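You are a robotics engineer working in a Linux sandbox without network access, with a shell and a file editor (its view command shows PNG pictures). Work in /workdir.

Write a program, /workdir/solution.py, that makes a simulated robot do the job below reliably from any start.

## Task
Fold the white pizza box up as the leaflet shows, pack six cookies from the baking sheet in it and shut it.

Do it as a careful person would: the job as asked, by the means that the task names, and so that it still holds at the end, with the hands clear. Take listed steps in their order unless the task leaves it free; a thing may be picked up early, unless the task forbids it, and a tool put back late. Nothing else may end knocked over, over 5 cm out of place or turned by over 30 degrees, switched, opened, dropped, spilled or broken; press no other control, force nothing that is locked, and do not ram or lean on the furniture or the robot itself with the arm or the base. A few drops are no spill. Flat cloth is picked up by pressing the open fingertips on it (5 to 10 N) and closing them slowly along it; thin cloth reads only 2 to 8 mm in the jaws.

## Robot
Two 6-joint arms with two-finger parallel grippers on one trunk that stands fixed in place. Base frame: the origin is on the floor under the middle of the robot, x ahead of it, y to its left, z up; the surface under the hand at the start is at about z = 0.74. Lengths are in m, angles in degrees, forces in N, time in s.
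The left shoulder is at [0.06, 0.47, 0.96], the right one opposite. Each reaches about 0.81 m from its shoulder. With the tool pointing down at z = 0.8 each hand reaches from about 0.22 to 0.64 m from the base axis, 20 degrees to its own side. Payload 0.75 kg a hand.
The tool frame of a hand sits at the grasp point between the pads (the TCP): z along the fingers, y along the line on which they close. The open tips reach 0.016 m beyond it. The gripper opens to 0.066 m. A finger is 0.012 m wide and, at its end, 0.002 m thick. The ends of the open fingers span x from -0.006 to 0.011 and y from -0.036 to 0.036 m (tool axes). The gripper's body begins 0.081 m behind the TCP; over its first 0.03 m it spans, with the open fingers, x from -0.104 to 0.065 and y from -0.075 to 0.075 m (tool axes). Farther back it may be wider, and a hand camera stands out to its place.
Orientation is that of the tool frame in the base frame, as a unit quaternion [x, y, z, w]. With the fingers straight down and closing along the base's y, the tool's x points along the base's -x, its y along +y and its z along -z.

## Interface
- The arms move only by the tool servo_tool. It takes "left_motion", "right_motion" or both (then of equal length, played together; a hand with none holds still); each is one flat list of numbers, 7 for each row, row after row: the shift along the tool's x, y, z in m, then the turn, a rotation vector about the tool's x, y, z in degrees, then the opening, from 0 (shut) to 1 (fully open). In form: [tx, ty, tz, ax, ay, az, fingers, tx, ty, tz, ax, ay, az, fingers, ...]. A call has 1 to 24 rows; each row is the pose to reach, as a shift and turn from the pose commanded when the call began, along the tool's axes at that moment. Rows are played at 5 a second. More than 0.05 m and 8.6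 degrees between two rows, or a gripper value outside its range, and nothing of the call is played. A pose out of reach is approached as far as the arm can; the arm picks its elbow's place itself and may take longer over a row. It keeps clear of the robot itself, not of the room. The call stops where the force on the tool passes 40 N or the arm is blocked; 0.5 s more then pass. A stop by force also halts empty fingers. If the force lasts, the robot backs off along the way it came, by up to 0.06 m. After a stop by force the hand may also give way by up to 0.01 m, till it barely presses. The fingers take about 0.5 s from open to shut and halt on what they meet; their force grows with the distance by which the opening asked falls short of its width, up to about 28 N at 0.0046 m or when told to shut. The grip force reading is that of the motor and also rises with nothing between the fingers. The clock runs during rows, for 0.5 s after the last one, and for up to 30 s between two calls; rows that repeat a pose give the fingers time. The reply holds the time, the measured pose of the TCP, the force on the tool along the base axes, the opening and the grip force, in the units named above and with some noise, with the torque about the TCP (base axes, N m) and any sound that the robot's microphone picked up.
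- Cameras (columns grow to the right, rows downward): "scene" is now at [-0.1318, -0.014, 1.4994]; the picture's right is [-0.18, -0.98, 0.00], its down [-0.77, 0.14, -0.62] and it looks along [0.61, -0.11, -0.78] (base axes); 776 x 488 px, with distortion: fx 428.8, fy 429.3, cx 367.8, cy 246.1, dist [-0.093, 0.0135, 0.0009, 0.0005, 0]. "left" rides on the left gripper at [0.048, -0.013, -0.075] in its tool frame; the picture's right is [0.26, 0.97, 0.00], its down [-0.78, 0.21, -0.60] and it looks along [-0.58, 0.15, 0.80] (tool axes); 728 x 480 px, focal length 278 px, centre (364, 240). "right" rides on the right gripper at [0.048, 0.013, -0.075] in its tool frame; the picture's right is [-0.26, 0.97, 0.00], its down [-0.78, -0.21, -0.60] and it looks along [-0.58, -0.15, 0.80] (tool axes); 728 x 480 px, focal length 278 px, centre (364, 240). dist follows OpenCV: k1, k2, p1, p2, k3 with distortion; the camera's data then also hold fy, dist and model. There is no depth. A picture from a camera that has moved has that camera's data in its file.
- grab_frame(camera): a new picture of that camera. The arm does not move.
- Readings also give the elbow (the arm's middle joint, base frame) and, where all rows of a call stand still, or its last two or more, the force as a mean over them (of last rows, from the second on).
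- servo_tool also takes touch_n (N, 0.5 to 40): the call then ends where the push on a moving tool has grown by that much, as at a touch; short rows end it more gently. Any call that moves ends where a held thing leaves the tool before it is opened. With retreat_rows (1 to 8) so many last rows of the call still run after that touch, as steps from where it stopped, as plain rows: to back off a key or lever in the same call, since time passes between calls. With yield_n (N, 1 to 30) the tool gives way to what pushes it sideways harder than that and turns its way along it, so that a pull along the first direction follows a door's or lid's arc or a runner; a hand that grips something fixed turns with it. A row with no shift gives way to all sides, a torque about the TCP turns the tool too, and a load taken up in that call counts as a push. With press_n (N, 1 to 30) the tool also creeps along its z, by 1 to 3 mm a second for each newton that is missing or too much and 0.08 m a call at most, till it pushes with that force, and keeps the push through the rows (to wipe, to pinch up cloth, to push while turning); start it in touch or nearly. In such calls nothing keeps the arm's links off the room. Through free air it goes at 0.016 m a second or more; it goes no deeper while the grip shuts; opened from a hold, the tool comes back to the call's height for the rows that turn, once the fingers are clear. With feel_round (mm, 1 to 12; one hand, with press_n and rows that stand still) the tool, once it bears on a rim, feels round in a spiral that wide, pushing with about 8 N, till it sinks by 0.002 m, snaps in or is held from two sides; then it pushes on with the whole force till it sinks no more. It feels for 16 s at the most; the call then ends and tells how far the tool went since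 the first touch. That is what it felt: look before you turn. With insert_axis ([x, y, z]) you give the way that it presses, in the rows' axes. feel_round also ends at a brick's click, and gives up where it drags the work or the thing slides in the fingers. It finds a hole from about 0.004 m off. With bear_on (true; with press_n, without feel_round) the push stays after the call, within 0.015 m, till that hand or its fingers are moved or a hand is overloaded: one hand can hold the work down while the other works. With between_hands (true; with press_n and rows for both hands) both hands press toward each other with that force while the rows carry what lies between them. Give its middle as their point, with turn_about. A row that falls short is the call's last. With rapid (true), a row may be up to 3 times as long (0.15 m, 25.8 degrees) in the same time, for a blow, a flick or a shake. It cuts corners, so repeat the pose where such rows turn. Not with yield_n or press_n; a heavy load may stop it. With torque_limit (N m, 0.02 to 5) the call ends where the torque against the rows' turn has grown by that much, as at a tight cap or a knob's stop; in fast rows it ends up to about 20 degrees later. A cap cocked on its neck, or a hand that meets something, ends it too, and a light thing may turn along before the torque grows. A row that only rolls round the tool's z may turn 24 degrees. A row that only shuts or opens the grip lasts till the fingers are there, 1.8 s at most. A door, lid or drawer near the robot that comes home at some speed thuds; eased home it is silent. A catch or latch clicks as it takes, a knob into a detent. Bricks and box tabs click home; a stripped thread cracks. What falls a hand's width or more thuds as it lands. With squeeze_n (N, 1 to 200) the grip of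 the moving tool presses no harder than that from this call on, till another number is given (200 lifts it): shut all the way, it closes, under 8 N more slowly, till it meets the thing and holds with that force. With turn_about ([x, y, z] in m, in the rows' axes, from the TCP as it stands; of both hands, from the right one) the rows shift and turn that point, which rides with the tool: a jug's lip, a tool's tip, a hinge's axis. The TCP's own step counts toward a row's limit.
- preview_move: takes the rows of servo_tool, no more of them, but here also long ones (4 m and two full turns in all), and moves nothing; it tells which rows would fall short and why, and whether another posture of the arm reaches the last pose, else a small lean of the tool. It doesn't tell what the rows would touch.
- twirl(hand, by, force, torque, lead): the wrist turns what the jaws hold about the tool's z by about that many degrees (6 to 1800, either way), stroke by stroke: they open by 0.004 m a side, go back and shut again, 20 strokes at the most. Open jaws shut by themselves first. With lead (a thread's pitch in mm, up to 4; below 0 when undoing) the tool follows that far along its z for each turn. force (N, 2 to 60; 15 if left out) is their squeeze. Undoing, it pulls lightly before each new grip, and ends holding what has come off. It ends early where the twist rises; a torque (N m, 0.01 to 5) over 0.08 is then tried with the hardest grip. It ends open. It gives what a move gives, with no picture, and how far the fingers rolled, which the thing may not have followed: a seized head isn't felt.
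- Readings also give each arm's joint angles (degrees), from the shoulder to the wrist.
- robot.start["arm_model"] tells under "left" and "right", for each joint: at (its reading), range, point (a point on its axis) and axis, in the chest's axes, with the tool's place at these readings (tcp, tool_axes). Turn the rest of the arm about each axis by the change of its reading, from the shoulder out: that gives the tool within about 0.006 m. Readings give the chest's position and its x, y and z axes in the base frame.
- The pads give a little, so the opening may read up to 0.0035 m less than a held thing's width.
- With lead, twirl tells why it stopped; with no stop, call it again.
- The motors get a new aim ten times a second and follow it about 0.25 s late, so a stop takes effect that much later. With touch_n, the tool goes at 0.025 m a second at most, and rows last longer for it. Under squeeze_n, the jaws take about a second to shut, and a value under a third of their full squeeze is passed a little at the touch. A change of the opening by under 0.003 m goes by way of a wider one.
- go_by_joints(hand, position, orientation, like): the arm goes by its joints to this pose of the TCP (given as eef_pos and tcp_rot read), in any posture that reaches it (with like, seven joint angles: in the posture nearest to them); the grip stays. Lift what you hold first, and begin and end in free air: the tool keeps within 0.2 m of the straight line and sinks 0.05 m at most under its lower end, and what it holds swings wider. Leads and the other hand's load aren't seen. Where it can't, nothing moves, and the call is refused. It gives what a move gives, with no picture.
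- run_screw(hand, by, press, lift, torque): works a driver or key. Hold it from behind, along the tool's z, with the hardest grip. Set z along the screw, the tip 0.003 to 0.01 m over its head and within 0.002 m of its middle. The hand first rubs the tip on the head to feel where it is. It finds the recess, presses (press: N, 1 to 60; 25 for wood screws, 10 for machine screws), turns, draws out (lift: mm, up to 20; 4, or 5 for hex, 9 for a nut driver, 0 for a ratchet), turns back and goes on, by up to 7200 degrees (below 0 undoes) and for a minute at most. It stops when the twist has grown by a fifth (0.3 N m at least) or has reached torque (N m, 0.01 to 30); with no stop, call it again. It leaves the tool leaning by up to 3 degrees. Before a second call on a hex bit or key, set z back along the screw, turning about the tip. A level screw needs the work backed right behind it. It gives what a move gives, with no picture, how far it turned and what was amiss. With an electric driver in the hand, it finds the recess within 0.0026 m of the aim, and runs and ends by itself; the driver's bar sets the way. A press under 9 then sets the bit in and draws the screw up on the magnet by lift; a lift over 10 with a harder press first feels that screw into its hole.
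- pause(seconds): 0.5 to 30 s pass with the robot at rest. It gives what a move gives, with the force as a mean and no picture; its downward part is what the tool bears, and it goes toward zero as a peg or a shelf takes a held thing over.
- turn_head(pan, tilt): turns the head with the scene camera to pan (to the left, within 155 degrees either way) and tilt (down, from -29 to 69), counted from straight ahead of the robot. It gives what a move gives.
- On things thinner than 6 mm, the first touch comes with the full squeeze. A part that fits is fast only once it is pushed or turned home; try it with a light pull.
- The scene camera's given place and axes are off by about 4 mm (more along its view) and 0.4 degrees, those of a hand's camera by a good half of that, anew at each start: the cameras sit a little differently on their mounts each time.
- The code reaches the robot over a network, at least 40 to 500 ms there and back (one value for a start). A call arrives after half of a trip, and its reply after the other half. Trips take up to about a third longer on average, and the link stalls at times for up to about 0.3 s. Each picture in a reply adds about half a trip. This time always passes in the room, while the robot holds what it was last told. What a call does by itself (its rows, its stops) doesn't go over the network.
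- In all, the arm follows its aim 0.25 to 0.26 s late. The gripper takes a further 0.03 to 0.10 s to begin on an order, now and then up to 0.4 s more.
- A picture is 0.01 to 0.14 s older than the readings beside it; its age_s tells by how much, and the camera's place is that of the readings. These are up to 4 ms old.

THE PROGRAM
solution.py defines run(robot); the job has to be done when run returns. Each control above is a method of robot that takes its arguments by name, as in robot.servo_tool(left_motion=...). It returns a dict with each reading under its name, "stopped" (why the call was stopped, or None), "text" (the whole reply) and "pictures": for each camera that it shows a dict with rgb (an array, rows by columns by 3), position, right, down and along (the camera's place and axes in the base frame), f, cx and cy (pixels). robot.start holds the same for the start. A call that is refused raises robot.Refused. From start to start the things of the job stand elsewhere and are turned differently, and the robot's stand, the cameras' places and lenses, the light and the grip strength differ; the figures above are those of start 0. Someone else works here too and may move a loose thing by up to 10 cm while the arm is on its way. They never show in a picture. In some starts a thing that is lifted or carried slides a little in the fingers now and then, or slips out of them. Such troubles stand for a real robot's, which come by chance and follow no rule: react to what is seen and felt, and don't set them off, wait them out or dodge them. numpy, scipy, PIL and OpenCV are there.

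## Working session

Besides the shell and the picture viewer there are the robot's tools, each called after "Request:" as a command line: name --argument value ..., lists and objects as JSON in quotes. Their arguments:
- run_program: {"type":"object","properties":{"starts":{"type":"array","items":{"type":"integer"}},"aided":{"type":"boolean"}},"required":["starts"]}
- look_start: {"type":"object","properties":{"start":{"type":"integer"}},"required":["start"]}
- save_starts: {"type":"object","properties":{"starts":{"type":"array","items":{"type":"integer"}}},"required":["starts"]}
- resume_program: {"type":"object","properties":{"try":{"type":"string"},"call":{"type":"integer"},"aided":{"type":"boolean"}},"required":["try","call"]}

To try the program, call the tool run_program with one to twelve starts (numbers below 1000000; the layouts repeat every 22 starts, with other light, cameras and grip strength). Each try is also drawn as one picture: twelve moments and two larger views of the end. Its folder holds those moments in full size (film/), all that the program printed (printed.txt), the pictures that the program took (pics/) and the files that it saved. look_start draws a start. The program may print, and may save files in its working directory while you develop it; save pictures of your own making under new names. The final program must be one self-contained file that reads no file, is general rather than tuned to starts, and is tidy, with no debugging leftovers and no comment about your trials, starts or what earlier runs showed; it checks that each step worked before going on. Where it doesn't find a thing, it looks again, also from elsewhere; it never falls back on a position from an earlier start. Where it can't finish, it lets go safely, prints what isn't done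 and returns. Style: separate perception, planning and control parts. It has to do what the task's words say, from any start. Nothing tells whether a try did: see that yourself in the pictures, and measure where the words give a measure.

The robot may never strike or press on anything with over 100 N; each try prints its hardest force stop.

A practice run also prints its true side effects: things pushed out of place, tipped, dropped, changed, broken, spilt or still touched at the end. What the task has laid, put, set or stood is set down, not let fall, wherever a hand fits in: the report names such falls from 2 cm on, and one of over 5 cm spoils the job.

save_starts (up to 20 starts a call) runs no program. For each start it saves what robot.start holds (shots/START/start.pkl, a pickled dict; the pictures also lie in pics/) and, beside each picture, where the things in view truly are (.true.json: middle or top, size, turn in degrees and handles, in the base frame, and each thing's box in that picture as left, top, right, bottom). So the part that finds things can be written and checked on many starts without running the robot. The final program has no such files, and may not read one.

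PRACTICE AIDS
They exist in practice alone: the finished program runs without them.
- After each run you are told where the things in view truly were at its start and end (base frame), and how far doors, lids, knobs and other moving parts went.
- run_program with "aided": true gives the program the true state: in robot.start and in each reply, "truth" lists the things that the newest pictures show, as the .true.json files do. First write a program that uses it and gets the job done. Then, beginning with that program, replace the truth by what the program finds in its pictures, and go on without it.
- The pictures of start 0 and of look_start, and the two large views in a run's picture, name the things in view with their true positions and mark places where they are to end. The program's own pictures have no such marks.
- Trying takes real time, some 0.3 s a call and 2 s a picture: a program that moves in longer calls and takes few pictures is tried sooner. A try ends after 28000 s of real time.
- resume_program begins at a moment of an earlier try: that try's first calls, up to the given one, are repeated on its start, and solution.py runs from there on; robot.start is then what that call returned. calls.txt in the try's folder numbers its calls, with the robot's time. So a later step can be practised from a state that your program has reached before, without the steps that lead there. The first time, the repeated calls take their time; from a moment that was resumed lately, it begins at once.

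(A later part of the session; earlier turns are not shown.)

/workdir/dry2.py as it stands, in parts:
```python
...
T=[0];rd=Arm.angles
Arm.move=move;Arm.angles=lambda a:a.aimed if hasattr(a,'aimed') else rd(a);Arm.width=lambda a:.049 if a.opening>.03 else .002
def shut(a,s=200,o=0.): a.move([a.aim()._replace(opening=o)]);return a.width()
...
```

```bash
cd /workdir && cat src/d_planning.py
```

```text
# ============================================================================
# Planning
# ============================================================================
# Each `..._poses(box, option)` gives the poses of one manoeuvre; the Planner picks the option and the box's place.

SENSES = (1, -1)
SIDES = ("right side", "left side")
SLOTS = [(-52, 32), (52, 32), (0, 56), (0, -6), (-52, -36), (52, -36)]      # the cookies' places in the box, mm


def upright(axes, sense):
    """Fingers down along these axes' z and closing along their x."""
    return axes @ tool_axes(-UP, vec(sense, 0, 0))


def outward(arm, point):
    return unit(vec(*(point - arm.joints.shoulder)[:2], 0))


def leaning_poses(arm, box, option):
    """Shut fingers at a point (mm on the box), leaning away from the shoulder to reach it."""
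    point, lean, yaw = option
    tip = box.at(*point)
    pose = Pose(tip, turn(cross(outward(arm, tip), UP) * lean) @ box.axes @ rot_z(yaw) @ DOWN, 0)
    return [pose] if point[2] > 5 else [shifted(pose, UP * 0.06), pose._replace(press=15)]


class Lever:
    """Lifts a flap off the table: one finger pins the card inside the crease, the other squeezes
    the flap's free edge, and the hand rolls about the pinning finger."""

    def __init__(self, box, name, option):
        self.along, self.sense = option
        self.origin, self.axes = box.hinge(name)
        self.length = PANELS[name].length * MM
        self.angle = max(box.angles[name], 0)
        self.inset = self.rise = 0.0
        out, up = self.card(self.angle, self.length)
        self.inset = min(0.026, 0.063 + max(0, up - 0.012) * 0.12 - out)

    def card(self, angle, radius):
        """A point of the flap's underside, outward and upward from the pinning fingertip."""
        return (self.inset + radius * cos(angle) + HALF_CARD * sin(angle),
                radius * sin(angle) - HALF_CARD * (1 + cos(angle)))

    def pose(self, roll, width, above=0.0, inward=0.0):
        axes = upright(self.axes @ rot_y(-roll), self.sense)
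        pin = vec(-self.inset - inward, self.along, self.rise + above + HALF_CARD + 2 * MM * max(0, sin(roll)))
        return Pose(self.origin + self.axes @ pin + axes[:, 1] * self.sense * (width / 2 + MM), axes, width, 0,
                    -self.sense * (width / 2 + 2 * MM))

    def width_at(self, angle, roll):
        out, up = self.card(angle, np.linspace(0, self.length, 193))
        height = up * cos(roll) - out * sin(roll)
        reach = out * cos(roll) + up * sin(roll) - np.maximum(0, height - 0.012) * 0.12
        return (reach[height >= 0].max() if (height >= 0).any() else reach[-1]) - 2 * MM

    def stroke(self, first_roll, peak, most_roll):
        """Rolls of the hand and widths of the jaws that keep the edge at one spot of the finger."""
        out, up = self.card(self.angle, self.length)
        spot = max(0, up * cos(first_roll) - out * sin(first_roll)) if self.angle >= 2 else 0
        steps = []
        for angle in np.arange(self.angle, peak, 0.5):
            out, up = self.card(angle, self.length)
            roll = math.degrees(math.atan2(up, out) - math.asin(min(1, spot / math.hypot(out, up))))
            if steps and (roll > most_roll or angle - roll > 88):
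                break
            steps.append((max(roll, first_roll) + 1e-4 * len(steps), self.width_at(angle, roll), angle))
        return np.array(steps).T

    def most_roll(self, arm):
        angles = None
        for roll in range(0, 44, 2):
            angles, miss = arm.joints.inverse(*self.pose(roll, 0.05)[:2], angles)
            if roll > 20 and (miss > 1e-4 or not 14 < angles[4] - arm.errors[4] < 123 or angles[2] < 30):
                return roll - 2
        return 42


def lever_poses(box, option):
    lever = Lever(box.bent({option[0]: 0}), option[0], option[1:])
    return ([lever.pose(0, OPEN, 0.03), lever.pose(-2.6, OPEN)._replace(press=15)]
            + [lever.pose(roll, 0.055) for roll in (14, 21, 27, 33, 39)])


def overbend_poses(box, option):
    """Pinch a half raised flap from its free edge and swing it well past upright."""
    name, start, peak, along, sense = option
    origin, axes = box.hinge(name)
    length, now = PANELS[name].length * MM, max(box.angles[name], start - 17)
    outset = 0.6 * length * (cos(now) - cos(start))

    def pose(angle, rise, opening):
        flap = axes @ rot_y(-angle)
        return Pose(origin + axes @ vec(outset, along, rise) + flap[:, 0] * (length - 0.019),
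                    tool_axes(-flap[:, 0], flap[:, 2] * sense), opening)

    grip = pose(start, length * (sin(now) - sin(start)), 0.046)
    return [backed(grip, 0.03), grip] + [pose(angle, min(i, 2) * MM, 0)
                                         for i, angle in enumerate(np.linspace(start, peak, 9)) if i]


def flatten_poses(box, option):
    """Push an upright wing over by its top edge with the shut fingers, nearly flat onto the lid."""
    name, along, yaw = option
    origin, axes = box.hinge(name)
    return [Pose(origin + axes @ vec(np.interp(angle, [90, 120, 150], [0, 3.5, 7]) * MM, along,
                                     HALF_CARD * abs(cos(angle)))
                 + (axes @ rot_y(-angle))[:, 0] * PANELS[name].length * MM, axes @ rot_z(yaw) @ DOWN, 0,
                 np.interp(angle, [85, 105, 130, 155], [5, 9, 9, 4]), 0)
            for angle in np.linspace(box.angles[name], 163, 13)]


def ear_poses(box, option):
    """Pinch an ear from above and swing it in, well past square."""
    name, sense = option
    origin, axes = box.bent({PANELS[name].parent: 86}).hinge(name)
    up = axes[:, 1] * np.sign(axes[2, 1])
    ears = [axes @ rot_y(-angle) for angle in np.linspace(box.angles[name], 165, 9)]
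    poses = [Pose(origin + ear[:, 0] * 0.044 + up * 0.009, tool_axes(-up, ear[:, 2] * sense), 0) for ear in ears]
    return [backed(poses[0], 0.031, opening=0.035), poses[0]._replace(opening=0.035)] + poses[1:]


def wall_poses(box, option):
    """Pinch a side wall from above: `along` is toward the lid, `tip_in` and `tip_back` lean the hand."""
    name, along, sense, tip_in, tip_back = option
    origin, axes = box.hinge(name)
    toward_lid = np.sign(axes[:, 1] @ box.axes[:, 1])
    outset = 0 if tip_in else 0.028 * cos(box.angles[name])
    grip = Pose(origin + axes @ vec(outset, along * toward_lid, 0.022 if tip_in else 0.027),
                upright(axes @ rot_y(tip_in) @ rot_x(-tip_back * toward_lid), sense), 0.05,
                10 if tip_back else None)
    return [backed(grip, 0.04, press=None), grip]


def front_pose(box, point, lean, width, along, sense, sideways=0):
    """The inner fingertip at `point` (inward and up from the front crease), the other `width` outside it."""
    origin, axes = box.hinge("front")
    tool = upright(axes @ rot_y(lean) @ rot_x(sideways), sense)
    return Pose(origin + axes @ vec(-point[0], along, point[1]) + tool[:, 1] * sense * (width / 2 + MM), tool, width)


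def scoop_poses(box, option):
    """Slip one finger under the lifted front of the blank and raise it."""
    peak, along, sense = option
    points = [(-125, 30), (-122, 4), (-87, 4)] + [(-87 * cos(a) - 3 * sin(a), max(4, 87 * sin(a) - 3 * cos(a)))
                                                  for a in np.linspace(10, peak, 7)]
    poses = [front_pose(box, vec(*point) * MM, 44, -2 * MM, along, sense) for point in points]
    return [shifted(pose, -pose.axes[:, 1] * sense * 0.034, opening=OPEN) for pose in poses]


def on_inner_wall(front, bend, radius):
    """A point of the inner wall's outer face, when it is bent by `bend` against the front wall."""
    return sum(length * MM * vec(-cos(angle), sin(angle)) for length, angle in (
        (48.2, front), (6.9, front + min(bend * 0.85, 90)), (radius, front + bend), (1.5, front + bend - 90)))


# The roll of the inner wall: its bend, where the finger bears on it (mm), and the hand's lean.
ROLL = [(0, 36, 35), (22, 35, 33), (45, 33, 30), (68, 32, 27), (90, 32, 24), (105, 31, 21), (120, 30, 18),
        (135, 29, 14), (150, 28, 10), (165, 27, 6), (180, 26, 0)]


def roll_poses(box, option):
    """One finger stands the front up and rolls the inner wall over, while the other comes to back the front wall."""
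    last_lean, along, sense, sideways = option
    front, bent = box.angles["front"], box.angles["rim"] + box.angles["inner"]

    def pose(point, lean, width):
        return front_pose(box, point, lean, width, along, sense, sideways)

    if bent < 60:
        edge = on_inner_wall(front, bent, 47)
        poses = [pose(edge + vec(-14, -4) * MM, 40, 0.012), pose(edge + vec(-12, -18) * MM, 40, 0.012),
                 pose(on_inner_wall(front + 4, bent, 38), 40, 0.012),
                 pose(on_inner_wall((front + 90) / 2, bent, 38), 38, 0.012)]
    else:
        poses = [pose(on_inner_wall(front, bent, 26) + vec(0, rise), 21, OPEN) for rise in (0.035, 0.003)]
        for angle in np.linspace(front, 90, 4)[1:]:
            point = on_inner_wall(angle, bent, 31)
            width = (point - 0.0482 * vec(-cos(angle), sin(angle))) @ vec(cos(21), sin(21))
            poses.append(pose(point, 21, width + 0.006))
    for bend, radius, lean in ROLL:
        if bent < 60 or bend > bent:
            point, lean = on_inner_wall(90, max(bend, bent), radius), max(lean, last_lean)
            tight = (point[0] + HALF_CARD) / cos(lean) + np.interp(bend, [105, 150, 165], [14, 3, -2]) * MM
            poses.append(pose(point, lean, 0.03 if bend < 10 else 0.06 if bend <= 90 else tight))
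    return poses


def lock_poses(box, option):
    """Press on the rim of the rolled wall, so that its tabs go home."""
    along, lean, sideways, sense = option
    origin, axes = box.hinge("front")
    pose = Pose(origin + axes @ vec(-0.006, along, 0.051),
                axes @ rot_y(-lean) @ rot_x(sideways) @ tool_axes(-UP, vec(0, sense, 0)), 0)
    return [shifted(pose, UP * 0.02), pose._replace(press=10, lever=0)]


def cookie_poses(arm, top, option):
    lean, yaw, flip = option
    x, y, _ = outward(arm, top)
    axes = rot_z(math.degrees(math.atan2(y, x)) + yaw) @ rot_y(-lean) @ rot_z(flip) @ DOWN
    grip = Pose(top + UP * (MM - COOKIE_HEIGHT / 2) + axes[:, 2] * 0.006, axes, 0.054)
    return [shifted(grip, UP * 0.065), grip]


def tray_balls(box, cookies):
    """The tray's walls and these cookies, as points that a finger may come fairly close to."""
    line = np.linspace(-95, 95, 25)
    plan = [point for u in line for point in [(96, u), (-96, u), (u, -95), (u, -101)] + [(u, 98)] * int(abs(u) > 38)]
    points = [box.middle + np.array([(x, y, z) for x, y in plan for z in (30, 47)]) @ box.axes.T * MM]
    ring = np.radians(np.arange(0, 360, 20))
    points += [top + np.c_[np.cos(ring), np.sin(ring), np.full(18, -0.2)] * 0.021 for top in cookies]
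    points = np.concatenate(points)
    return np.c_[points, np.full(len(points), -0.006)][None]


def slot_tops(box):
    return [box.at(x, y, 1.5) + UP * COOKIE_HEIGHT for x, y in SLOTS]


def anchor_poses(box, option):
    """Hold the tray down by the front wall's rim."""
    lean, sideways, x = option
    pose = Pose(box.at(x, -99 + 5.5 * cos(lean), 49.7 + 5.5 * sin(lean)),
                box.axes @ rot_y(sideways) @ rot_x(lean) @ rot_z(-90) @ DOWN, 0)
    return [shifted(pose, UP * 0.02), pose._replace(press=10, lever=0)]


def on_lid(box, back, slope, x, reach, z):
    return box.bent({"back": back, "lid": slope - back}).point("lid", x, 150 + reach, z)


def raise_lid_poses(box, option):
    """Pinch the near wing and swing the lid up."""
    lean, sense = option
    back, first = box.angles["back"], box.angles["back"] + box.angles["lid"]
    poses = [Pose(on_lid(box, back + (slope - first) * 0.75, slope, 92, 115, 27),
                  upright(box.axes @ rot_x(np.interp(slope, [0, 45, 100], [0, lean * 0.8, lean])), sense), 0)
             for slope in np.linspace(first, lean + 50, 9)]
    return [backed(poses[0], 0.029, opening=0.04), poses[0]._replace(opening=0.04)] + poses[1:]


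def sweep_poses(box, option):
    """Push the half raised lid over the tray from behind, with the shut fingers."""
    lean, yaw = option
    axes, poses = box.axes @ rot_x(-lean) @ rot_z(yaw) @ DOWN, []
    for slope in np.linspace(box.angles["back"] + box.angles["lid"] - 5, 138, 10):
        behind = 1.5 + np.interp(slope, [90, 170], [5, 1]) + 22 * math.tan(math.radians(max(0, 115 - lean - slope)))
        poses.append(Pose(on_lid(box, min(88, slope - box.angles["lid"]), slope, -40,
                                 np.interp(slope, [60, 125], [170, 105]), -behind), axes, 0))
    return [shifted(poses[0], box.axes @ vec(0, 0.03, 0.02))] + poses


def backstop_poses(box, option):
    """Stand both open fingers behind the back wall."""
    lean, yaw = option
    return [Pose(box.at(30, y, z), box.axes @ rot_x(-lean) @ rot_z(yaw) @ DOWN, 0.06) for y, z in ((135, 40), (108, 24))]


def tuck_poses(box, option):
    """One finger bears on the lid while the other, in front of the flap, steers the flap in behind the front wall."""
    lean, sideways, x, sense = option
    width, loose = 0.05 - max(0, lean - 15) * 0.0009, box.angles["flap"]
    axes = box.axes @ rot_y(sideways) @ rot_x(lean) @ tool_axes(-UP, vec(0, sense, 0))
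    span = vec(cos(lean), sin(lean)) * (width / MM + 2)
    poses = []
    for ajar, flap, ahead, above in [(42, loose, 14, 25), (40, loose, 12, 0), (30, loose, 10, 0), (24, loose, 4, 0),
                                     (20, (loose + 106) / 2, 0, 0), (16.5, 106, 0, 0), (12, 106, 0, 0),
                                     (8, 104, 0, 0), (7.5, 104, 14, 0), (5, 104, 22, 0), (2, 104, 22, 0),
                                     (-1, 104, 22, 0)]:
        forward, normal = vec(-cos(ajar), sin(ajar)), vec(sin(ajar), cos(ajar))
        flap_normal = forward * sin(flap) + normal * cos(flap)
        crease = vec(101.5, 48.5) + 192.5 * forward
        outer = np.linalg.solve([normal, flap_normal], [1.5 + 5 * abs(sin(sideways)) - normal @ span, 1.5])
        poses.append(Pose(box.at(x, *(crease + outer + forward * ahead + normal * above + span / 2)), axes, width))
    return poses


class Plan(namedtuple("Plan", "cost arm build option")):
    def poses(self, box):
        return self.build(box, self.option)

    def body(self, box, index=-1):
        pose = self.poses(box)[index]
        return self.arm.body(self.arm.joints.inverse(pose.tip, pose.axes)[0], 0)


def gap_between(body, other):
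    gaps = [np.linalg.norm(ours[:, None, :3] - theirs[:, :3], axis=2) - ours[:, None, 3] - theirs[:, 3]
            for ours, theirs in zip(body, other)]
    return min(gap.min() for gap in gaps)


def cheapest(plans):
    return min(plans, key=lambda plan: plan.cost)


class Planner:
    """Chooses among the ways to do a manoeuvre by their strain: under 10 is easy, from 100 on out of reach."""

    def __init__(self, table, left, right):
        self.table, self.left, self.right = table, left, right

    def strain(self, arm, poses, obstacle, bound, among_things):
        postures, angles, cost = [], None, 0
        for pose in poses:
            angles, miss = arm.joints.inverse(pose.tip, pose.axes, angles)
            if miss > MM:
                return 100 + miss * 1e3
            _, shoulder, elbow, _, wrist, spin = angles
            cost = max(cost, 0.02 * abs(spin) + max(0, abs(spin) - 140) + 5 * max(0, wrist - 120)
                       + 3 * (max(0, 16 - wrist + arm.errors[4]) + max(0, 32 - elbow) + max(0, shoulder - 66)))
            if cost >= bound:
                return cost
            postures.append(angles)
        worst = 0
        for pose, angles in zip(poses, postures):
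            body = arm.body(angles, 0.05 if pose.opening is None else pose.opening)
            worst = max(worst, -2e3 * self.clearance(body, pose, obstacle, among_things))
            if cost + worst >= bound:
                break
        return cost + worst

    def clearance(self, body, pose, obstacle, among_things):
        true = body[0]
        radius, height = true[:, 3], true[:, 2] - TABLE
        low = body[..., 2] - body[..., 3] < PLATE_TOP + 0.03
        gaps = [(height - radius)[8:].min() - 0.028,
                (body[..., 0] - body[..., 3] - PLATE_EDGE + MM)[low].min(initial=1),
                (self.table.distance("standing", true) + 0.3 * height - radius)[height < 0.3].min(initial=1) + 0.01]
        if not among_things:
            beside = np.maximum(0, self.table.distance("things", true) + 0.008)
            gaps.append((np.hypot(beside, np.maximum(0, height - 0.022)) - radius).min())
        if pose.press:
            gaps.append(self.table.distance("edge", true[[0, 4]]).min() - 0.012)
        if obstacle is not None:
            gaps.append(gap_between(body, obstacle) - 0.012)
        return min(gaps)

    def choose(self, arm, box, build, options, obstacle=None, step=0.7, among_things=False):
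        """The least strained option; each later one counts `step` more."""
        best, bound = None, math.inf
        for rank, option in enumerate(options):
            if rank * step >= bound:
                break
            cost = self.strain(arm, build(box, option), obstacle, bound - rank * step, among_things)
            if cost + rank * step < bound:
                best, bound = Plan(cost, arm, build, option), cost + rank * step
        return best

    def either_arm(self, plan_for):
        plan = plan_for(self.right)
        return plan if plan.cost < 8 else cheapest([plan, plan_for(self.left)])

    def leaning(self, arm, box, points, yaws, least=0):
        options = [(point, lean, yaw) for lean in range(least, 46, 5) for point in points for yaw in yaws]
        return self.choose(arm, box, functools.partial(leaning_poses, arm), options, step=0.2)

    def pin(self, arm, box, y):
        return self.leaning(arm, box, [(x, y, 1.5) for x in (0, 40, -40)], (180, 0, 90, -90))

    def lever(self, box, name):
        spots = (0, 0.02, -0.02, 0.04, -0.04) + ((0.052, -0.052) if "wing" in name else (0.06, -0.06))
        options = list(itertools.product([name], spots, SENSES))
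        return self.either_arm(lambda arm: self.choose(arm, box, lever_poses, options))

    def overbend(self, box, name, quick=False):
        now = box.angles[name]
        starts = {max(now, start) for start in ((66,) if quick else (58, 66, 74, 82, 90))}
        options = sorted(itertools.product([name], starts, (136,) if quick else range(136, 115, -5),
                                           (0, 0.03, -0.03, 0.055, -0.055), SENSES),
                         key=lambda o: 0.8 * max(0, o[1] - 17 - now) + 0.15 * o[1] - o[2] + 40 * abs(o[3]))
        return self.either_arm(lambda arm: self.choose(arm, box, overbend_poses, options, step=0.08))

    def flatten(self, box, name):
        options = list(itertools.product([name], (0, 0.03, -0.03), (0, 180)))
        return self.either_arm(lambda arm: self.choose(arm, box, flatten_poses, options))

    def ear(self, box, name):
        def plan_for(arm):
            return self.choose(arm, box, ear_poses, [(name, sense) for sense in SENSES])
        return plan_for(self.right) if "back" in name else self.either_arm(plan_for)

    def scoop(self, box):
        """The right hand lifts the blank by a side wall, and the left scoops the front up."""
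        lifts = [("right side", along, sense, tip_in, 0) for tip_in in (3, 10) for along in (0.06, 0.04)
                 for sense in SENSES]
        lift = self.choose(self.right, box, wall_poses, lifts)
        options = list(itertools.product((96, 85, 75), (0.04, 0.02), SENSES))
        return lift, self.choose(self.left, box, scoop_poses, options, lift.body(box))

    def roll(self, box, quick=False):
        """The right hand holds a side wall down, the left rolls the front, and the right then locks it."""
        options = sorted(itertools.product((0, 6) if quick else (0, 4, 8), (0.05, 0.02, 0), SENSES, (0, -15, -30, -42)),
                         key=lambda o: 2 * o[0] - 0.3 * o[3] - 80 * o[1])
        holds = [self.choose(self.right, box, wall_poses, [(name, along, sense, -3, lean)])
                 for name in SIDES for along, lean in ((0.055, 25), (0.03, 20)) for sense in SENSES]
        holds = [hold for hold in holds if hold.cost < 15] or [cheapest(holds)]
        best = None
        for rank, hold in enumerate(holds[:2] if quick else holds):
            if best is None or best[0] > 0.7 * rank + 5:
                roll = self.choose(self.left, box, roll_poses, options, hold.body(box), 0.15)
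                lock = self.lock(box, roll.body(box))
                cost = hold.cost + roll.cost + lock.cost + 0.15 * options.index(roll.option) + 0.7 * rank
                best = (cost, hold, roll, lock) if best is None or cost < best[0] else best
        return best[1:]

    def lock(self, box, obstacle):
        options = [(along, lean, sideways, sense) for lean in (20, 30)
                   for along, sideways in ((-0.07, 0), (-0.07, 15), (-0.08, 25), (-0.08, 35)) for sense in SENSES]
        return self.choose(self.right, box, lock_poses, options, obstacle)

    def cookie(self, arm, top, obstacle, leans):
        options = [(lean, yaw, flip) for lean in leans for yaw in (0, 20, -20, 45, -45, 70, -70, 90, -90)
                   if lean == 0 or abs(yaw) < 50 for flip in (180, 0)]
        return self.choose(arm, top, functools.partial(cookie_poses, arm), options, obstacle, 0.05, True)

    def packing_cost(self, box):
        """How hard the first and the farthest places in the tray are for the left hand, or else for the right."""
        tops, cost = slot_tops(box), 0
        for i in (0, 2, 4):
            obstacle = tray_balls(box, tops[:i])
            by_left = self.cookie(self.left, tops[i], obstacle, range(0, 31, 10)).cost
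            if by_left > 6:
                by_left = min(by_left, 4 + self.cookie(self.right, tops[i], obstacle, range(0, 31, 10)).cost)
            cost += by_left
        return cost

    def anchor(self, box):
        return self.choose(self.left, box, anchor_poses, list(itertools.product((35, 42), (0, 15), (0, 30))))

    def raise_lid(self, box, obstacle):
        return self.choose(self.right, box, raise_lid_poses, list(itertools.product((45, 38, 30, 22), SENSES)), obstacle)

    def sweep(self, box, obstacle):
        options = list(itertools.product((38, 30, 22, 15), (90, -90, 180, 0)))
        return self.choose(self.right, box, sweep_poses, options, obstacle)

    def backstop(self, box):
        return self.choose(self.right, box, backstop_poses, list(itertools.product((35, 28), (90, -90))))

    def tuck(self, box, obstacle):
        options = [(lean, sideways, 45, sense) for sideways in (0, 12, 24) for lean in (15, 20, 25) for sense in SENSES]
        return self.choose(self.left, box, tuck_poses, options, obstacle)

    def closing_cost(self, box):
        anchor, ajar = self.anchor(box), box.bent({"back": 30, "lid": 4})
        sweep = self.sweep(ajar, anchor.body(box))
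        plans = [anchor, self.raise_lid(box, anchor.body(box)), sweep, self.backstop(box),
                 self.tuck(box, sweep.body(ajar))]
        return sum(max(0, plan.cost - 3) for plan in plans)

    def carry(self, box, goal):
        """A grip on a side wall that works both here and at the goal."""
        def both_ends(start, option):
            return wall_poses(start, option) + wall_poses(goal, option)[::-1]

        options = [(name, along, sense, 0, 0) for along in (0, 0.03, -0.03, 0.06, -0.06)
                   for name in SIDES if box.angles[name] > 60 for sense in SENSES]
        if not options:
            return self.either_arm(lambda arm: self.drag(arm, box, goal))
        return self.either_arm(lambda arm: self.choose(arm, box, both_ends, options))

    def drag(self, arm, box, goal):
        """The flat blank has no wall to hold it by: it is slid along under the fingertips."""
        def both_ends(start, option):
            hover, down = leaning_poses(arm, start, option)
            return [hover, down, shifted(down, goal.middle - start.middle)]

        options = [((0, y, 1.5), lean, yaw) for y in (80, 50) for lean in (0, 15) for yaw in (0, 180, 90)]
        return self.choose(arm, box, both_ends, options)

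    def crowding(self, box):
        """A cost for touching other things or hanging over the table's edge."""
        origins, axes = box.frames()
        points = np.einsum("nij,nj->ni", axes[EDGE_PANEL], EDGE_POINT) + origins[EDGE_PANEL]
        room = self.table.distance("things", points[points[:, 2] < TABLE + 0.035]).min()
        return 1e3 * (max(0, 0.006 - room) + max(0, 0.075 - self.table.distance("edge", box.middle)))

    def place(self, box, cost_at):
        """A nearby place where `cost_at` is low, with the plan to carry the box there; None if it is best left."""
        best, bound = None, cost_at(box) + self.crowding(box) - 5
        if bound < 8:
            return None
        turnable = any(box.angles[name] > 60 for name in SIDES)
        places = [(2 + 25 * math.hypot(x - box.x, y - box.y) + 0.04 * abs(yaw - box.yaw) + 0.1 * abs(yaw - 180), x, y, yaw)
                  for x in np.arange(0.31, 0.5, 0.015) for y in box.y + np.arange(-0.21, 0.22, 0.015)
                  for yaw in (range(150, 211, 10) if turnable else [box.yaw])]
        tried = 0
        for cost, x, y, yaw in sorted(places):
            if cost >= bound or tried > 250:
                break
            goal = box.placed(x, y, yaw)
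            cost += self.crowding(goal)
            if cost >= bound:
                continue
            tried += 1
            cost += max(0, cost_at(goal) - 5)
            for slip in (0.012, -0.012):
                if cost < bound:
                    cost += min(4, 0.3 * max(0, cost_at(box.placed(x + slip, y, yaw)) - 5))
            if cost < bound:
                carry = self.carry(box, goal)
                cost += max(0, carry.cost - 5)
                if cost < bound:
                    best, bound = carry, cost
        return best
```

```bash
cd /workdir && sed -n 1,290p src/e_job.py
```

```text
# ============================================================================
# The job
# ============================================================================

class Unfinished(Exception):
    """A step could not be done in several tries."""


def front_guesses():
    """Shapes of the front wall with the inner wall anywhere from straight to rolled in."""
    return [{"front": front, "rim": bend * (0.4 + bend / 1700), "inner": bend * (0.6 - bend / 1700)}
            for front in range(0, 96, 5) for bend in range(0, 181, 10) if front > 25 or bend < 30]


def lid_guesses(lowest=0):
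    return [{"lid": lid, "back": back} for back in range(0, 91, 5) for lid in range(-6, 97, 4) if back + lid >= lowest]


class Job:
    def __init__(self, robot):
        self.link = Link(robot)
        self.arms = self.left, self.right = Arm(self.link, "left"), Arm(self.link, "right")
        self.eyes = Eyes(self.link, self.arms)
        self.planner = Planner(self.eyes.table, self.left, self.right)
        self.misses = Counter()

    @property
    def box(self):
        return self.eyes.box

    def angle(self, *names):
        return sum(self.box.angles[name] for name in names)

    def run(self):
        self.survey()
        self.calibrate()
        for name in sorted(SIDES, key=lambda side: self.raising_cost(side, self.box)):
            self.fold_up(name, 74)
        for name in ("left back ear", "right back ear", "left front ear", "right front ear"):
            self.fold_ear(name)
        self.fold_front()
        for name, goal in (("left wing", WING_ANGLE), ("flap", 47), ("right wing", WING_ANGLE)):
            self.fold_up(name, goal)
        self.pack()
        self.close_lid()

    # --- trying, looking and getting about ---

    def persist(self, what, done, act, tries, guesses=tuple):
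        """Act until `done`; after a setback get clear, look afresh with these guesses, and go on from there."""
        for _ in range(tries):
            if done():
                return
            try:
                act()
            except Setback as setback:
                print(f"{what}: {setback}")
                self.stand_clear()
                self.look_afresh(what, guesses())
        if not done():
            raise Unfinished(what)

    def stand_clear(self):
        for arm in self.arms:
            if not arm.parked:
                arm.withdraw()
        for arm in self.arms * 2:
            with contextlib.suppress(Setback):
                self.park(arm)

    def look_afresh(self, what, guesses):
        others = [angles_between(name, -2, 100, 4) for name in CREASES if self.angle(name) > 3
                  and name not in ("rim", "inner") and "ear" not in name
                  and not any(name in options[0] for options in guesses)]
        for y, more in ((None, []), (0, []), (200, []), (None, others), (100, others)):
            with contextlib.suppress(Setback):
                if y is not None:
                    height = (self.box.top() - TABLE) / MM + 90
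                    plan = self.planner.leaning(self.right, self.box, [(x, y, height) for x in (0, 50, -50)], (180, 0))
                    self.travel(self.right, plan.poses(self.box)[0])
                self.eyes.look(None if y is None else self.right, list(guesses) + more, 6)
                return
        raise Unfinished(f"{what}: the box cannot be made out")

    def travel(self, arm, pose, hold=1):
        height = TABLE + 0.25 if self.box is None else max(TABLE + 0.09, self.box.top() + 0.045)
        arm.travel(pose, height, hold)

    def park(self, arm):
        if not arm.parked:
            side = 1 if arm is self.left else -1
            self.travel(arm, Pose(vec(0.29, side * 0.46, 0.99), rot_z(-side * 30) @ DOWN, press=0), hold=0)
            arm.parked = True

    def make_way_for(self, arm):
        self.park(self.left if arm is self.right else self.right)

    def approach(self, plan, hover=lambda poses: poses[0], alone=True):
        """Go to a plan's first pose, look again from there, and give its poses for the box as it is now."""
        if plan.cost >= 100:
            raise Setback("out of reach")
        before = self.box
        if alone:
            self.make_way_for(plan.arm)
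        self.travel(plan.arm, hover(plan.poses(before))._replace(press=0))
        self.eyes.look(plan.arm)
        if math.dist(before.middle, self.box.middle) > 0.012 or abs(before.yaw - self.box.yaw) > 4:
            raise Setback("the box has been moved")
        return plan.poses(self.box)

    def pinch(self, arm, pose, squeeze=200):
        arm.reach(pose._replace(press=0))
        if not 0.3 * MM < arm.shut(squeeze) < 6 * MM:
            raise Setback("the fingers missed the card")

    def arrange(self, cost_at):
        """Move the box, if need be, to where the next manoeuvre is easy."""
        plan = self.planner.place(self.box, cost_at)
        if plan is None:
            return
        arm, poses = plan.arm, self.approach(plan)
        if poses[1].press:
            arm.move([shifted(poses[1], UP * 8 * MM, press=0), shifted(poses[1], UP * MM, press=6, lever=0)])
            arm.move([shifted(poses[2], UP * MM, press=6)], step=0.006, hold=3)
            arm.move([shifted(arm.aim(), UP * rise, press=0) for rise in (0.004, 0.05)], hold=0)
            shift, spin = poses[2].tip - poses[1].tip, 0
        else:
            self.pinch(arm, poses[1])
            arm.move([shifted(poses[2], UP * MM, opening=0)], step=0.012, swing=3)
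            arm.let_go(0.05, 0.04)
            spin = turn_of(poses[2].axes @ poses[1].axes.T)[2]
            shift = poses[2].tip + rot_z(spin) @ (self.box.middle - poses[1].tip) - self.box.middle
        self.eyes.box = self.box.placed(self.box.x + shift[0], self.box.y + shift[1], self.box.yaw + spin)
        self.eyes.look(arm, give=5)

    # --- finding the blank and calibrating the arms ---

    def survey(self):
        for arm in self.arms:
            self.park(arm)
        for pan, tilt in ((-12, 54), (15, 54), (-35, 54), (-12, 42)):
            self.link.call("turn_head", pan=pan, tilt=tilt)
            if self.eyes.find_blank():
                return
        raise Unfinished("finding the flat box")

    def calibrate(self):
        stations = {self.right: ([(0, 30, 190, 0, 0), (20, -60, 110, 0, 0), (-50, 20, 110, 70, 15), (40, 60, 110, -60, 0),
                                  (-30, 240, 110, -100, 0), (-20, 150, 120, 180, 10)], 30),
                    self.left: ([(0, -150, 190, 90, 0), (30, -190, 120, 90, 0), (0, -120, 120, 140, 25),
                                 (50, -150, 120, 40, 10), (0, -80, 140, 180, 15)], -128)}
        for arm, (views, tap_y) in stations.items():
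            todo = itertools.cycle(views)
            self.persist(f"calibrating the {arm.hand} arm",
                         lambda: sum(sight.arm is arm for sight in self.eyes.sights) >= len(views) - 1,
                         lambda: self.take_sight(arm, *next(todo)), 12)
            self.persist(f"touching down with the {arm.hand} hand", lambda: any(tap[0] is arm for tap in self.eyes.taps),
                         lambda: self.take_tap(arm, tap_y), 3)

    def take_sight(self, arm, x, y, z, yaw, lean):
        points = [(x + dx, y + dy, z) for dy in (0, 40, -40) for dx in (0, 45, -45)]
        plan = self.planner.leaning(arm, self.box, points, [yaw + 180], lean)
        if plan.cost < 30:
            self.make_way_for(arm)
            self.travel(arm, plan.poses(self.box)[0]._replace(opening=OPEN))
            before = self.box
            self.eyes.look()
            if math.dist(before.middle, self.box.middle) < 3 * MM and abs(before.yaw - self.box.yaw) < 0.7:
                self.eyes.box = before
            self.eyes.sight(arm)

    def take_tap(self, arm, y):
        down = self.approach(self.planner.pin(arm, self.box, y))[1]
        arm.move([shifted(down, UP * 9 * MM, press=0)])
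        for depth in vec(0, 4, 8) * MM:
            arm.move([shifted(down, -UP * depth, press=12, lever=0)], step=0.005, hold=2)
            if arm.true_pose().tip[2] > down.tip[2] - depth - 3 * MM:
                break
        self.eyes.tap(arm, down.tip[2])
        arm.move([shifted(down, UP * rise, press=0) for rise in (0.004, 0.03)])

    # --- sides, wings and flap ---

    def raising_cost(self, name, box):
        cost = self.planner.lever(box, name).cost if box.angles[name] < 48 else 0
        if name != "flap":
            cost += self.planner.overbend(box.bent({name: max(60, box.angles[name])}), name, quick=True).cost
        return cost

    def fold_up(self, name, goal):
        def act():
            now = self.angle(name)
            if now >= 72 and "wing" in name:
                self.arrange(lambda box: self.planner.flatten(box, name).cost)
                return self.flatten(name)
            self.arrange(functools.partial(self.raising_cost, name))
            plan = self.planner.overbend(self.box, name) if now >= 48 else None
            if plan and now >= plan.option[1] - 17:
                return self.overbend(plan, name)
            return self.lever_up(name)

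        self.persist(f"folding the {name} up", lambda: self.angle(name) >= goal, act, 16,
                     lambda: [angles_between(name, 0, 110)])

    def lever_up(self, name):
        plan = self.planner.lever(self.box, name)
        arm, lever = plan.arm, Lever(self.box, name, plan.option[1:])
        hover = lever.pose(0, OPEN, 0.012)
        here = arm.aim()
        if math.dist(here.tip, hover.tip) > 0.04 or np.linalg.norm(turn_of(here.axes.T @ hover.axes)) > 10:
            self.approach(plan, lambda poses: shifted(hover, UP * 0.008))
            lever = Lever(self.box, name, plan.option[1:])
        try:
            self.stroke(arm, lever, name)
        except Stopped:
            self.misses[name, "force"] += 1
        here = arm.aim()
        arm.move([shifted(here, UP * 4 * MM, press=0), shifted(here, UP * 6 * MM, opening=OPEN),
                  lever.pose(0, OPEN, 0.012)], hold=0)
        highest = 14 if lever.angle < 3 else 50 if lever.angle < 12 else 85
        self.eyes.look(arm, [angles_between(name, max(0, lever.angle - 5), highest, 2)])
        self.misses[name] += self.angle(name) < 3

    def stroke(self, arm, lever, name):
        """One roll of the hand; the flap springs part of the way back after it."""
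        flat, low = lever.angle < 3, lever.angle < 7.5
        roll = -2.6 if flat else -2.4 if low else -1.7
        press = (17 if flat else 16 if low else 15) * max(0.7, 0.88 ** self.misses[name, "force"])
        self.seat(arm, lever, roll, press)
        far = lever.axes[:, 0] @ outward(arm, lever.origin)
        inward = MM * (4 + 2 * far + 1.5 * min(self.misses[name], 2) if flat else 2 + 2 * max(0, far) * low)
        peak = 24 + lever.angle if flat else 95 if lever.angle < 12 else 125
        rolls, widths, _ = lever.stroke(roll, peak, lever.most_roll(arm))
        grip = max(widths[-1] - (0.021 if flat else 0.014), 0.012)

        def pose(angle, shift, force):
            return lever.pose(angle, np.interp(angle, rolls, widths), 0, shift)._replace(opening=grip, press=force)

        def load(angle):
            return press + max(0, angle) * (0.45 if flat else 0.17)

        if flat:
            arm.move([pose(roll, 0, press)], hold=3, squeeze_n=8)
        arm.move([pose(roll, inward, press)], hold=2 if flat else 3, squeeze_n=14 if flat else 9 if low else 7)
        widths = widths + np.clip(arm.width() - widths[0], -4 * MM, 4 * MM)
        end = rolls[-1]
        up = (np.r_[roll + 0.4 * np.arange(1, 7), np.arange(roll + 3.4, end - 0.5, 1.2), end] if flat
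              else np.r_[roll + 1, roll + 2.5, np.arange(roll + 4.5, end - 1, 3), end])
        arm.move([pose(angle, inward, load(angle)) for angle in up], hold=1 if flat else 4)
        down = np.linspace(end, roll + 3, int(end / 6) + 2)[1:]
        arm.move([pose(angle, 0, load(angle) * min(1, 0.2 + angle / 20)) for angle in down]
                 + [lever.pose(roll + 3, widths[0], MM)._replace(opening=grip), lever.pose(roll + 3, OPEN, MM)])

    def seat(self, arm, lever, roll, press):
        """Set the open fingers down astride the flap, and find the height at which they press as wanted."""
        arm.reach(lever.pose(roll, OPEN, 5 * MM))
        arm.move([lever.pose(roll, OPEN)._replace(press=0.77 * press)])
        true = arm.true_pose()
        pin = true.tip - true.axes[:, 1] * lever.sense * (arm.width() / 2 + MM)
        lever.rise = np.clip(pin[2] - lever.origin[2] - HALF_CARD, -3 * MM, 3 * MM)
        for wanted in (0.8 * press, press):
            force = arm.reading("force")[2]
            if wanted == press and press - 1 < force < 30:
                break
            lever.rise += MM * (np.clip((force - 28) / 4, 0, 2) - np.clip((wanted + 1 - force) / 3, 0, 2))
            arm.move([lever.pose(roll, OPEN)._replace(press=press)])

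    def overbend(self, plan, name):
        arm, poses = plan.arm, self.approach(plan)
        start, peak = plan.option[1:3]
        self.pinch(arm, poses[1])
        arm.move(poses[2:], step=0.012, swing=6, hold=2)
        self.link.wait(20 if name in SIDES else 12)
        arm.move([pose for pose, angle in zip(poses[:1:-1], np.linspace(peak, start, 9)) if angle > 0.6 * peak], hold=0)
        arm.let_go(0.04, 0.03)
        self.eyes.look(arm, [angles_between(name, 50, 100)])

    def flatten(self, name):
        plan = self.planner.flatten(self.box, name)
        arm, poses = plan.arm, self.approach(plan, lambda poses: shifted(poses[0], UP * 0.012))
        arm.reach(shifted(poses[0], UP * 4 * MM, press=0))
        arm.move(poses[:1])
        arm.move(poses[1:], hold=2)
        self.link.wait(3)
        arm.move([shifted(pose, UP * 4 * MM, press=0) for pose in poses[-2:2:-1]]
                 + [shifted(poses[3], UP * 0.035, press=0)], hold=0)
        self.eyes.look(arm, [angles_between(name, 65, 112)])

    # --- ears and front ---
```

```bash
cd /workdir && sed -n 290,541p src/e_job.py
```

```text
    # --- ears and front ---

    def fold_ear(self, name):
        pinned = "back" in name

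        def cost_at(box):
            return self.planner.ear(box, name).cost + (self.planner.pin(self.left, box, -150).cost if pinned else 0)

        def act():
            if not (pinned and self.left.press):
                self.unpin()
                self.arrange(cost_at)
            if pinned and not self.left.press:
                down = self.approach(self.planner.pin(self.left, self.box, -150))[1]
                self.left.move([shifted(down, UP * 8 * MM, press=0)])
                self.left.move([shifted(down, UP * MM, lever=0)])
            plan = self.planner.ear(self.box, name)
            if pinned and plan.cost > 15 and not self.misses[name]:
                self.misses[name] += 1
                return self.unpin()
            arm, poses = plan.arm, self.approach(plan, alone=not pinned)
            self.pinch(arm, poses[1], 12)
            arm.move(poses[2:], step=0.012, swing=8, hold=2)
            self.link.wait(6)
            swung = np.linspace(self.angle(name), 165, 9)[1:]
            arm.move([pose for pose, angle in zip(poses[2:], swung) if angle > 80][::-1], hold=0)
            arm.let_go(0.025, 0.035)
            self.eyes.look(arm, [angles_between(name, 50, 115)], 5)

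        self.persist(f"folding the {name} in", lambda: self.angle(name) >= 76, act, 6,
                     lambda: [angles_between(name, 0, 130)])

    def unpin(self):
        if self.left.press:
            here = self.left.aim()
            self.left.move([shifted(here, UP * rise, press=0) for rise in (0.003, 0.07)], hold=0)

    def fold_front(self):
        def act():
            if self.angle("front") < 28:
                self.arrange(lambda box: sum(plan.cost for plan in self.planner.scoop(box)))
                self.scoop_front()
            else:
                self.arrange(lambda box: sum(plan.cost for plan in self.planner.roll(box, quick=True)))
                self.roll_front()

        self.persist("folding the front wall and locking it",
                     lambda: self.angle("front") > 83 and self.angle("rim", "inner") > 160, act, 9,
                     lambda: [front_guesses()])

    def scoop_front(self):
        lift, scoop = self.planner.scoop(self.box)
        grip = self.approach(lift)[1]
        poses = scoop.poses(self.box)
        self.pinch(self.right, grip)
        grip = grip._replace(opening=0)
        self.right.move([shifted(grip, UP * 0.036)], step=0.012)
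        self.travel(self.left, poses[0])
        self.left.move(poses[1:3], step=0.012)
        self.right.move([shifted(grip, UP * MM)], step=0.012)
        self.left.move(poses[3:7], step=0.02)
        self.left.move(poses[7:], step=0.02, hold=3)
        self.left.move([poses[-2], poses[-3], backed(poses[-3], 0.05)], hold=0)
        self.right.let_go(0.055, 0.04)
        self.eyes.look(self.left, [angles_between("front", 0, 70)], 5)

    def roll_front(self):
        hold, roll, lock = self.planner.roll(self.box)
        left, right = self.left, self.right
        grip = self.approach(hold)[1]
        self.pinch(right, grip)
        right.move([shifted(grip, -UP * MM, opening=0, lever=0)], hold=2)
        self.eyes.look(give=6)
        poses = self.approach(roll, alone=False)
        left.move(poses[1:5], step=0.008, swing=4, squeeze_n=200)
        for first in range(5, len(poses), 2):
            left.move(poses[first:first + 2], step=0.008, swing=4)
        left.move([shifted(poses[-1], -UP * 2 * MM, opening=0)], hold=5)
        for _ in range(2):
            if left.width() > 0.0105:
                left.move([poses[-4]._replace(opening=0.036)], hold=3)
                left.reach(shifted(poses[-4], -UP * 7 * MM, opening=0.036))
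                left.move([shifted(pose, -UP * 4 * MM) for pose in poses[-2:]], step=0.005)
                left.shut()
        right.move([grip._replace(opening=0, press=0)])
        right.let_go(0.055, 0.04)
        self.eyes.box = self.box.bent({"front": 90, "rim": 90, "inner": 88, "left side": 89, "right side": 89})
        with contextlib.suppress(Setback):
            self.eyes.look(right)
        above, down = self.approach(self.planner.lock(self.box, left.body()), alone=False)
        right.reach(shifted(down, UP * 5 * MM, press=0))
        for press in (10, 18, 25):
            right.move([down._replace(press=press)], hold=2)
        for opening in (0.02, 0.035):
            left.move([left.aim()._replace(opening=opening)], hold=3)
        right.move([down._replace(press=0), shifted(above, UP * 0.01 + self.box.axes[:, 1] * 0.06)])
        left.let_go(0.04, 0.06)
        self.eyes.look(left, [front_guesses()])

    # --- cookies ---

    def packed(self):
        return [top for top in self.eyes.cookies if self.box.holds(top)]

    def pack(self):
        self.persist("placing the tray for packing", lambda: self.misses["placed"], self.place_tray, 3)
        self.persist("packing six cookies", lambda: len(self.packed()) >= 6, self.pack_one, 20)

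    def place_tray(self):
        self.arrange(lambda box: self.planner.packing_cost(box) + self.planner.closing_cost(box))
        self.misses["placed"] += 1

    def take_stock(self):
        for arm in self.arms:
            self.park(arm)
        self.eyes.count_cookies(self.eyes.look().views[0])

    def pack_one(self):
        """Bring one cookie to the next free place; if neither hand can do so alone, hand it on by way of the tray."""
        self.take_stock()
        inside, slots = self.packed(), slot_tops(self.box)
        free = [slot for slot in slots if all(math.dist(slot, top) > 0.032 for top in inside)]
        loose = sorted((top for top in self.eyes.cookies if not self.box.holds(top)), key=lambda top: top[1])
        if len(inside) >= 6:
            return
        if not free or not loose:
            raise Setback("no cookie or no room for one can be seen")
        relayed = [top for top in inside if math.dist(top, slots[-1]) < 0.032]
        walls = tray_balls(self.box, [top for top in inside if math.dist(top, slots[-1]) >= 0.032])
        ways = [(self.left, loose[0], free[0], 0), (self.right, loose[0], free[0], 2)]
        ways += [(self.right, top, free[0], -20) for top in relayed] or [(self.left, loose[0], free[-1], 12)]
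        best = None
        for arm, top, slot, extra in ways:
            if best is None or best[0] > extra + 5:
                put = self.planner.cookie(arm, slot, walls, range(0, 36, 5))
                lean, _, flip = put.option
                take = self.planner.cookie(arm, top, walls, range(max(0, lean - 15), lean + 16, 5))
                if lean and take.option[0]:
                    take = take._replace(option=(*take.option[:2], flip))
                if best is None or extra + put.cost + take.cost < best[0]:
                    best = extra + put.cost + take.cost, take, top, put, self.box.local(slot)
        self.move_cookie(*best[1:])

    def move_cookie(self, take, top, put, slot):
        arm = take.arm
        self.travel(arm, take.poses(top)[0]._replace(opening=OPEN))
        seen = self.eyes.cookies_near(self.eyes.hand_view(arm), top, 0.07)
        if not seen or math.dist(seen[0], top) > 0.025:
            raise Setback("the cookie is not where it was")
        above, grip = take.poses(seen[0])
        opening = 0.06 if self.box.holds(top) else OPEN
        arm.reach(shifted(grip, UP * 0.025, opening=opening))
        arm.reach(grip._replace(opening=opening))
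        if not 0.045 < arm.shut(9, 0.04) < 0.053:
            raise Setback("the cookie is not between the fingers")
        rise = UP * COOKIE_RADIUS * abs(sin(put.option[0] - take.option[0]))
        self.travel(arm, put.poses(self.box.at(*slot) + rise)[0]._replace(opening=None))
        self.set_cookie_down(put, slot, rise)

    def set_cookie_down(self, put, slot, rise):
        arm, before = put.arm, self.box
        view = None
        with contextlib.suppress(Setback):
            view = self.eyes.look(arm).views[1]
        if arm.width() < 0.044:
            raise Setback("the cookie has slipped out of the fingers")
        top = self.box.at(*slot) + rise
        if math.dist(before.middle, self.box.middle) > 0.012:
            self.travel(arm, put.poses(top)[0]._replace(opening=None))
        elif view:
            held = top + arm.true_pose().tip - put.poses(top)[1].tip
            for seen in self.eyes.cookies_near(view, held, 0.045)[:1]:
                top = top - np.clip(seen - held, -6 * MM, 6 * MM)
        above, down = (pose._replace(opening=None) for pose in put.poses(top))
        arm.move([above], hold=0)
        arm.reach(shifted(down, UP * 7 * MM), step=0.015)
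        with contextlib.suppress(Stopped):
            arm.move([down], step=1.5 * MM, touch_n=6)
        here = arm.aim()
        arm.move([here._replace(opening=0.056)], hold=2)
        arm.move([shifted(here, UP * 0.065)], hold=0)

    # --- lid ---

    def close_lid(self):
        def act():
            if self.angle("back", "lid") < 20:
                self.arrange(self.planner.closing_cost)
            self.anchor()
            if self.angle("back", "lid") < 20:
                self.raise_lid()
            self.sweep_lid()
            self.tuck_lid()

        self.persist("shutting the lid", lambda: self.angle("back", "lid") > 174 and self.angle("back") > 78, act, 4,
                     lambda: [lid_guesses(), angles_between("flap", 30, 110, 4)])

    def anchor(self):
        down = self.approach(self.planner.anchor(self.box))[1]
        self.left.reach(shifted(down, UP * 5 * MM, press=0))
        self.left.move([down])

    def raise_lid(self):
        poses = self.approach(self.planner.raise_lid(self.box, self.left.body()), alone=False)
        self.pinch(self.right, poses[1], 8)
        self.right.move(poses[2:], step=0.015, swing=5, hold=5)
        self.link.wait(5)
        self.right.move(poses[-2:4:-1], step=0.02, hold=0)
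        self.right.let_go(0.03, 0.05)
        self.eyes.box = self.box.bent({"back": 30})
        self.park(self.right)
        self.eyes.look(None, [[guess for guess in lid_guesses() if guess["lid"] < 40]])

    def sweep_lid(self):
        poses = self.planner.sweep(self.box, self.left.body()).poses(self.box)
        self.travel(self.right, poses[0])
        for part in (poses[1:5], poses[5:8], poses[8:]):
            self.right.move(part, step=0.015, hold=2)

    def tuck_lid(self):
        left, right, box = self.left, self.right, self.box
        toward_lid, here = box.axes[:, 1], left.aim()
        left.move([shifted(here, UP * 3 * MM, press=0), shifted(here, UP * 0.08 - toward_lid * 0.07, press=0)], hold=0)
        poses = self.planner.tuck(box, right.body()).poses(box)
        left.travel(shifted(poses[0], UP * 0.02 - toward_lid * 0.04), 0.93)
        left.move(poses[:3], step=0.012)
        above, behind = self.planner.backstop(box).poses(box)
        right.move([shifted(backed(right.aim(), 0.03), toward_lid * 0.04)], hold=0)
        right.travel(above, 0.87)
        right.reach(behind)
        for first, last in ((3, 4), (4, 6), (6, 7), (7, 8), (8, 9), (9, 11), (11, 12)):
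            left.move(poses[first:last], step=0.006, hold=2)
        self.link.wait(20)
        left.move([shifted(left.aim(), UP * rise) for rise in (0.003, 0.08)], hold=0)
        right.move([shifted(right.aim(), toward_lid * 0.01), shifted(right.aim(), toward_lid * 0.03 + UP * 0.08)], hold=0)
        self.eyes.box = box.bent({"back": 90, "lid": 90, "flap": 90})
        for arm in self.arms:
            self.park(arm)
        self.eyes.look(None, [lid_guesses()])


WING_ANGLE = 88


def run(robot):
    job = Job(robot)
    try:
        job.run()
        print("Done: the box is folded, packed with six cookies and shut.")
    except (Unfinished, Setback) as reason:
        print(f"Not done: {reason}.")
    job.stand_clear()
```

```bash
cd /workdir && sed -i "s/Arm.width=lambda a:.049 if a.opening>.03 else .002/Arm.width=lambda a:.066 if not hasattr(a,'opening') else .049 if a.opening>.03 else .002/" dry2.py && cat pt.py && cat lg && cat mon.py && timeout 500 python3 dry2.py 10 0
```

```text
import sys,json,pickle,glob,time,re;sys.path.insert(0,'/workdir')
from job import *
np.set_printoptions(precision=2,suppress=True,linewidth=200)
SH={'rs':'right side','ls':'left side','rfe':'right front ear','lfe':'left front ear','rbe':'right back ear','lbe':'left back ear','fw':'front','wt':'rim','iw':'inner','bw':'back','l':'lid','rlw':'right wing','llw':'left wing','lf':'flap'}
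def loadpic(f):
    c=json.load(open(f+'.json'));c['rgb']=cv2.imread(f+'.png')[...,::-1].copy();return c
def nominal(c): return np.array(c['position'],float),Rotation.from_matrix(np.array([c['right'],c['down'],c['along']]).T).as_matrix()
def draw(view,box,zoom=2,crop=True):
    im=cv2.resize(view.rgb[...,::-1],None,fx=zoom,fy=zoom,interpolation=cv2.INTER_CUBIC);e=expected_edges(view,box)
    for p,c,w in zip(e.pixel,e.cut,e.weight): cv2.circle(im,tuple(np.round(((p+.5)*zoom-.5)*8).astype(int)),7,(0,0,255) if c else (0,200,0) if w>.3 else (255,0,0),-1,cv2.LINE_AA,3)
    if crop and len(e.pixel):
        c=np.clip((e.pixel.min(0)+e.pixel.max(0))/2*zoom,[364,240],np.array(im.shape[1::-1])-[364,240]).astype(int);im=im[c[1]-240:c[1]+240,c[0]-364:c[0]+364]
    return im
def sheet(ims,cols,f='v/a.png'):
    ims=[cv2.resize(i,ims[0].shape[1::-1]) for i in ims];ims+=[ims[0]*0]*(-len(ims)%cols);cv2.imwrite('/workdir/'+f,np.vstack([np.hstack(ims[i:i+cols]) for i in range(0,len(ims),cols)]))
def replay(run):
    """yield (name, pic, truth Box, set of fresh angles, camera pose)"""
    import lib,vis
    d=lib.Link.__new__(lib.Link);d.r={};d.seen={};d.now={};X={}
    for l in open(f'/workdir/runs/{run}/log.txt'):
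        if l.startswith('calib'):
            w=l.split()
            if w[1] in('left','right'): h=w[1]
            if '[' in l: X[h]=np.array(l[l.index('[')+1:l.index(']')].split(),float)
    n=int(run.split('start')[1]);st=pickle.load(open(f'/workdir/shots/{n}/start.pkl','rb'));b=None
    for f in sorted(glob.glob(f'/workdir/runs/{run}/p[0-9]*.json')):
        f=f[:-5];c=json.load(open(f+'.json'));d.note(c['r'])
        if 'b' not in d.seen: continue
        b=lib.Box(d) if b is None else b.sync();pose=nominal(c);h={'r':'right','l':'left'}.get(f[-1])
        if h:
            a=lib.Arm.__new__(lib.Arm);a.d=d;a.h=h;a.K=lib.Kin(st,h)
            class C: p,R=pose
            pose=a.cam(a.read(),C,X[h])
        yield f,Box(b.o[0],b.o[1],lib.rv(b.B)[2],{SH[k]:v for k,v in b.ang.items()}),[k for k in d.now if k in SH],pose
#!/bin/bash
for f in $(ls -d /workdir/runs/$1*); do echo "== $f"; grep -v 'calib\|^touch\|pinch r\|^  \|Traceback\|^$' $f/log.txt | sed -E 's/ e \[[^]]*\] \[[^]]*\]//; s/^STOP stopped in (row [0-9]+) \((left|right) hand\): (.{30}).*/STOP \1 \2 \3/; s/ d[0-9]+ z[-0-9.]+ t[-0-9.]+//; s/ 74[12]\]/]/' | cut -c1-190 | sed -n "${2:-1},${3:-999}p"; tail -n 2 $f/printed.txt | cut -c1-200; done
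import sys,cv2,numpy as np,glob
run=sorted(glob.glob('/workdir/runs/*'+(sys.argv[1] if sys.argv[1]!='-' else '')+'*'))[-1]
cols=int(sys.argv[2]);sc=float(sys.argv[3]);ims=[]
for n in sys.argv[4:]:
    for f in sorted(glob.glob(f'{run}/{n}.png')):
        im=cv2.resize(cv2.imread(f),(int(728*sc),int(480*sc)),interpolation=cv2.INTER_AREA)
        cv2.putText(im,f.split('/')[-1][:-4],(4,16),0,0.55,(0,255,255),2);ims.append(im)
ims+=[ims[0]*0]*(-len(ims)%cols)
cv2.imwrite('/workdir/v/a.png',np.vstack([np.hstack(ims[i:i+cols]) for i in range(0,len(ims),cols)]))
10 40s/925s (413,-247,149) ls rs lbe rbe (415,-247,180) lfe rfe fw (415,-172,180) llw (400,-97,180) lf rlw (430,-97,180) pack cl0/15 cr0/0 cl10/15 cr0/0 cr10/0 cl10/25 cl15/30 cl0/15 shut 0
0 38s/932s (443,-223,199) rs ls (400,-223,180) lbe rbe lfe (385,-238,180) rfe fw (370,-178,180) llw (370,-148,170) lf rlw (430,-103,180) pack cr5/0 cl0/15 cr0/0 cl0/15 cr0/0 cl15/30 cl15/30!0/15 cl0/15 shut 0
```

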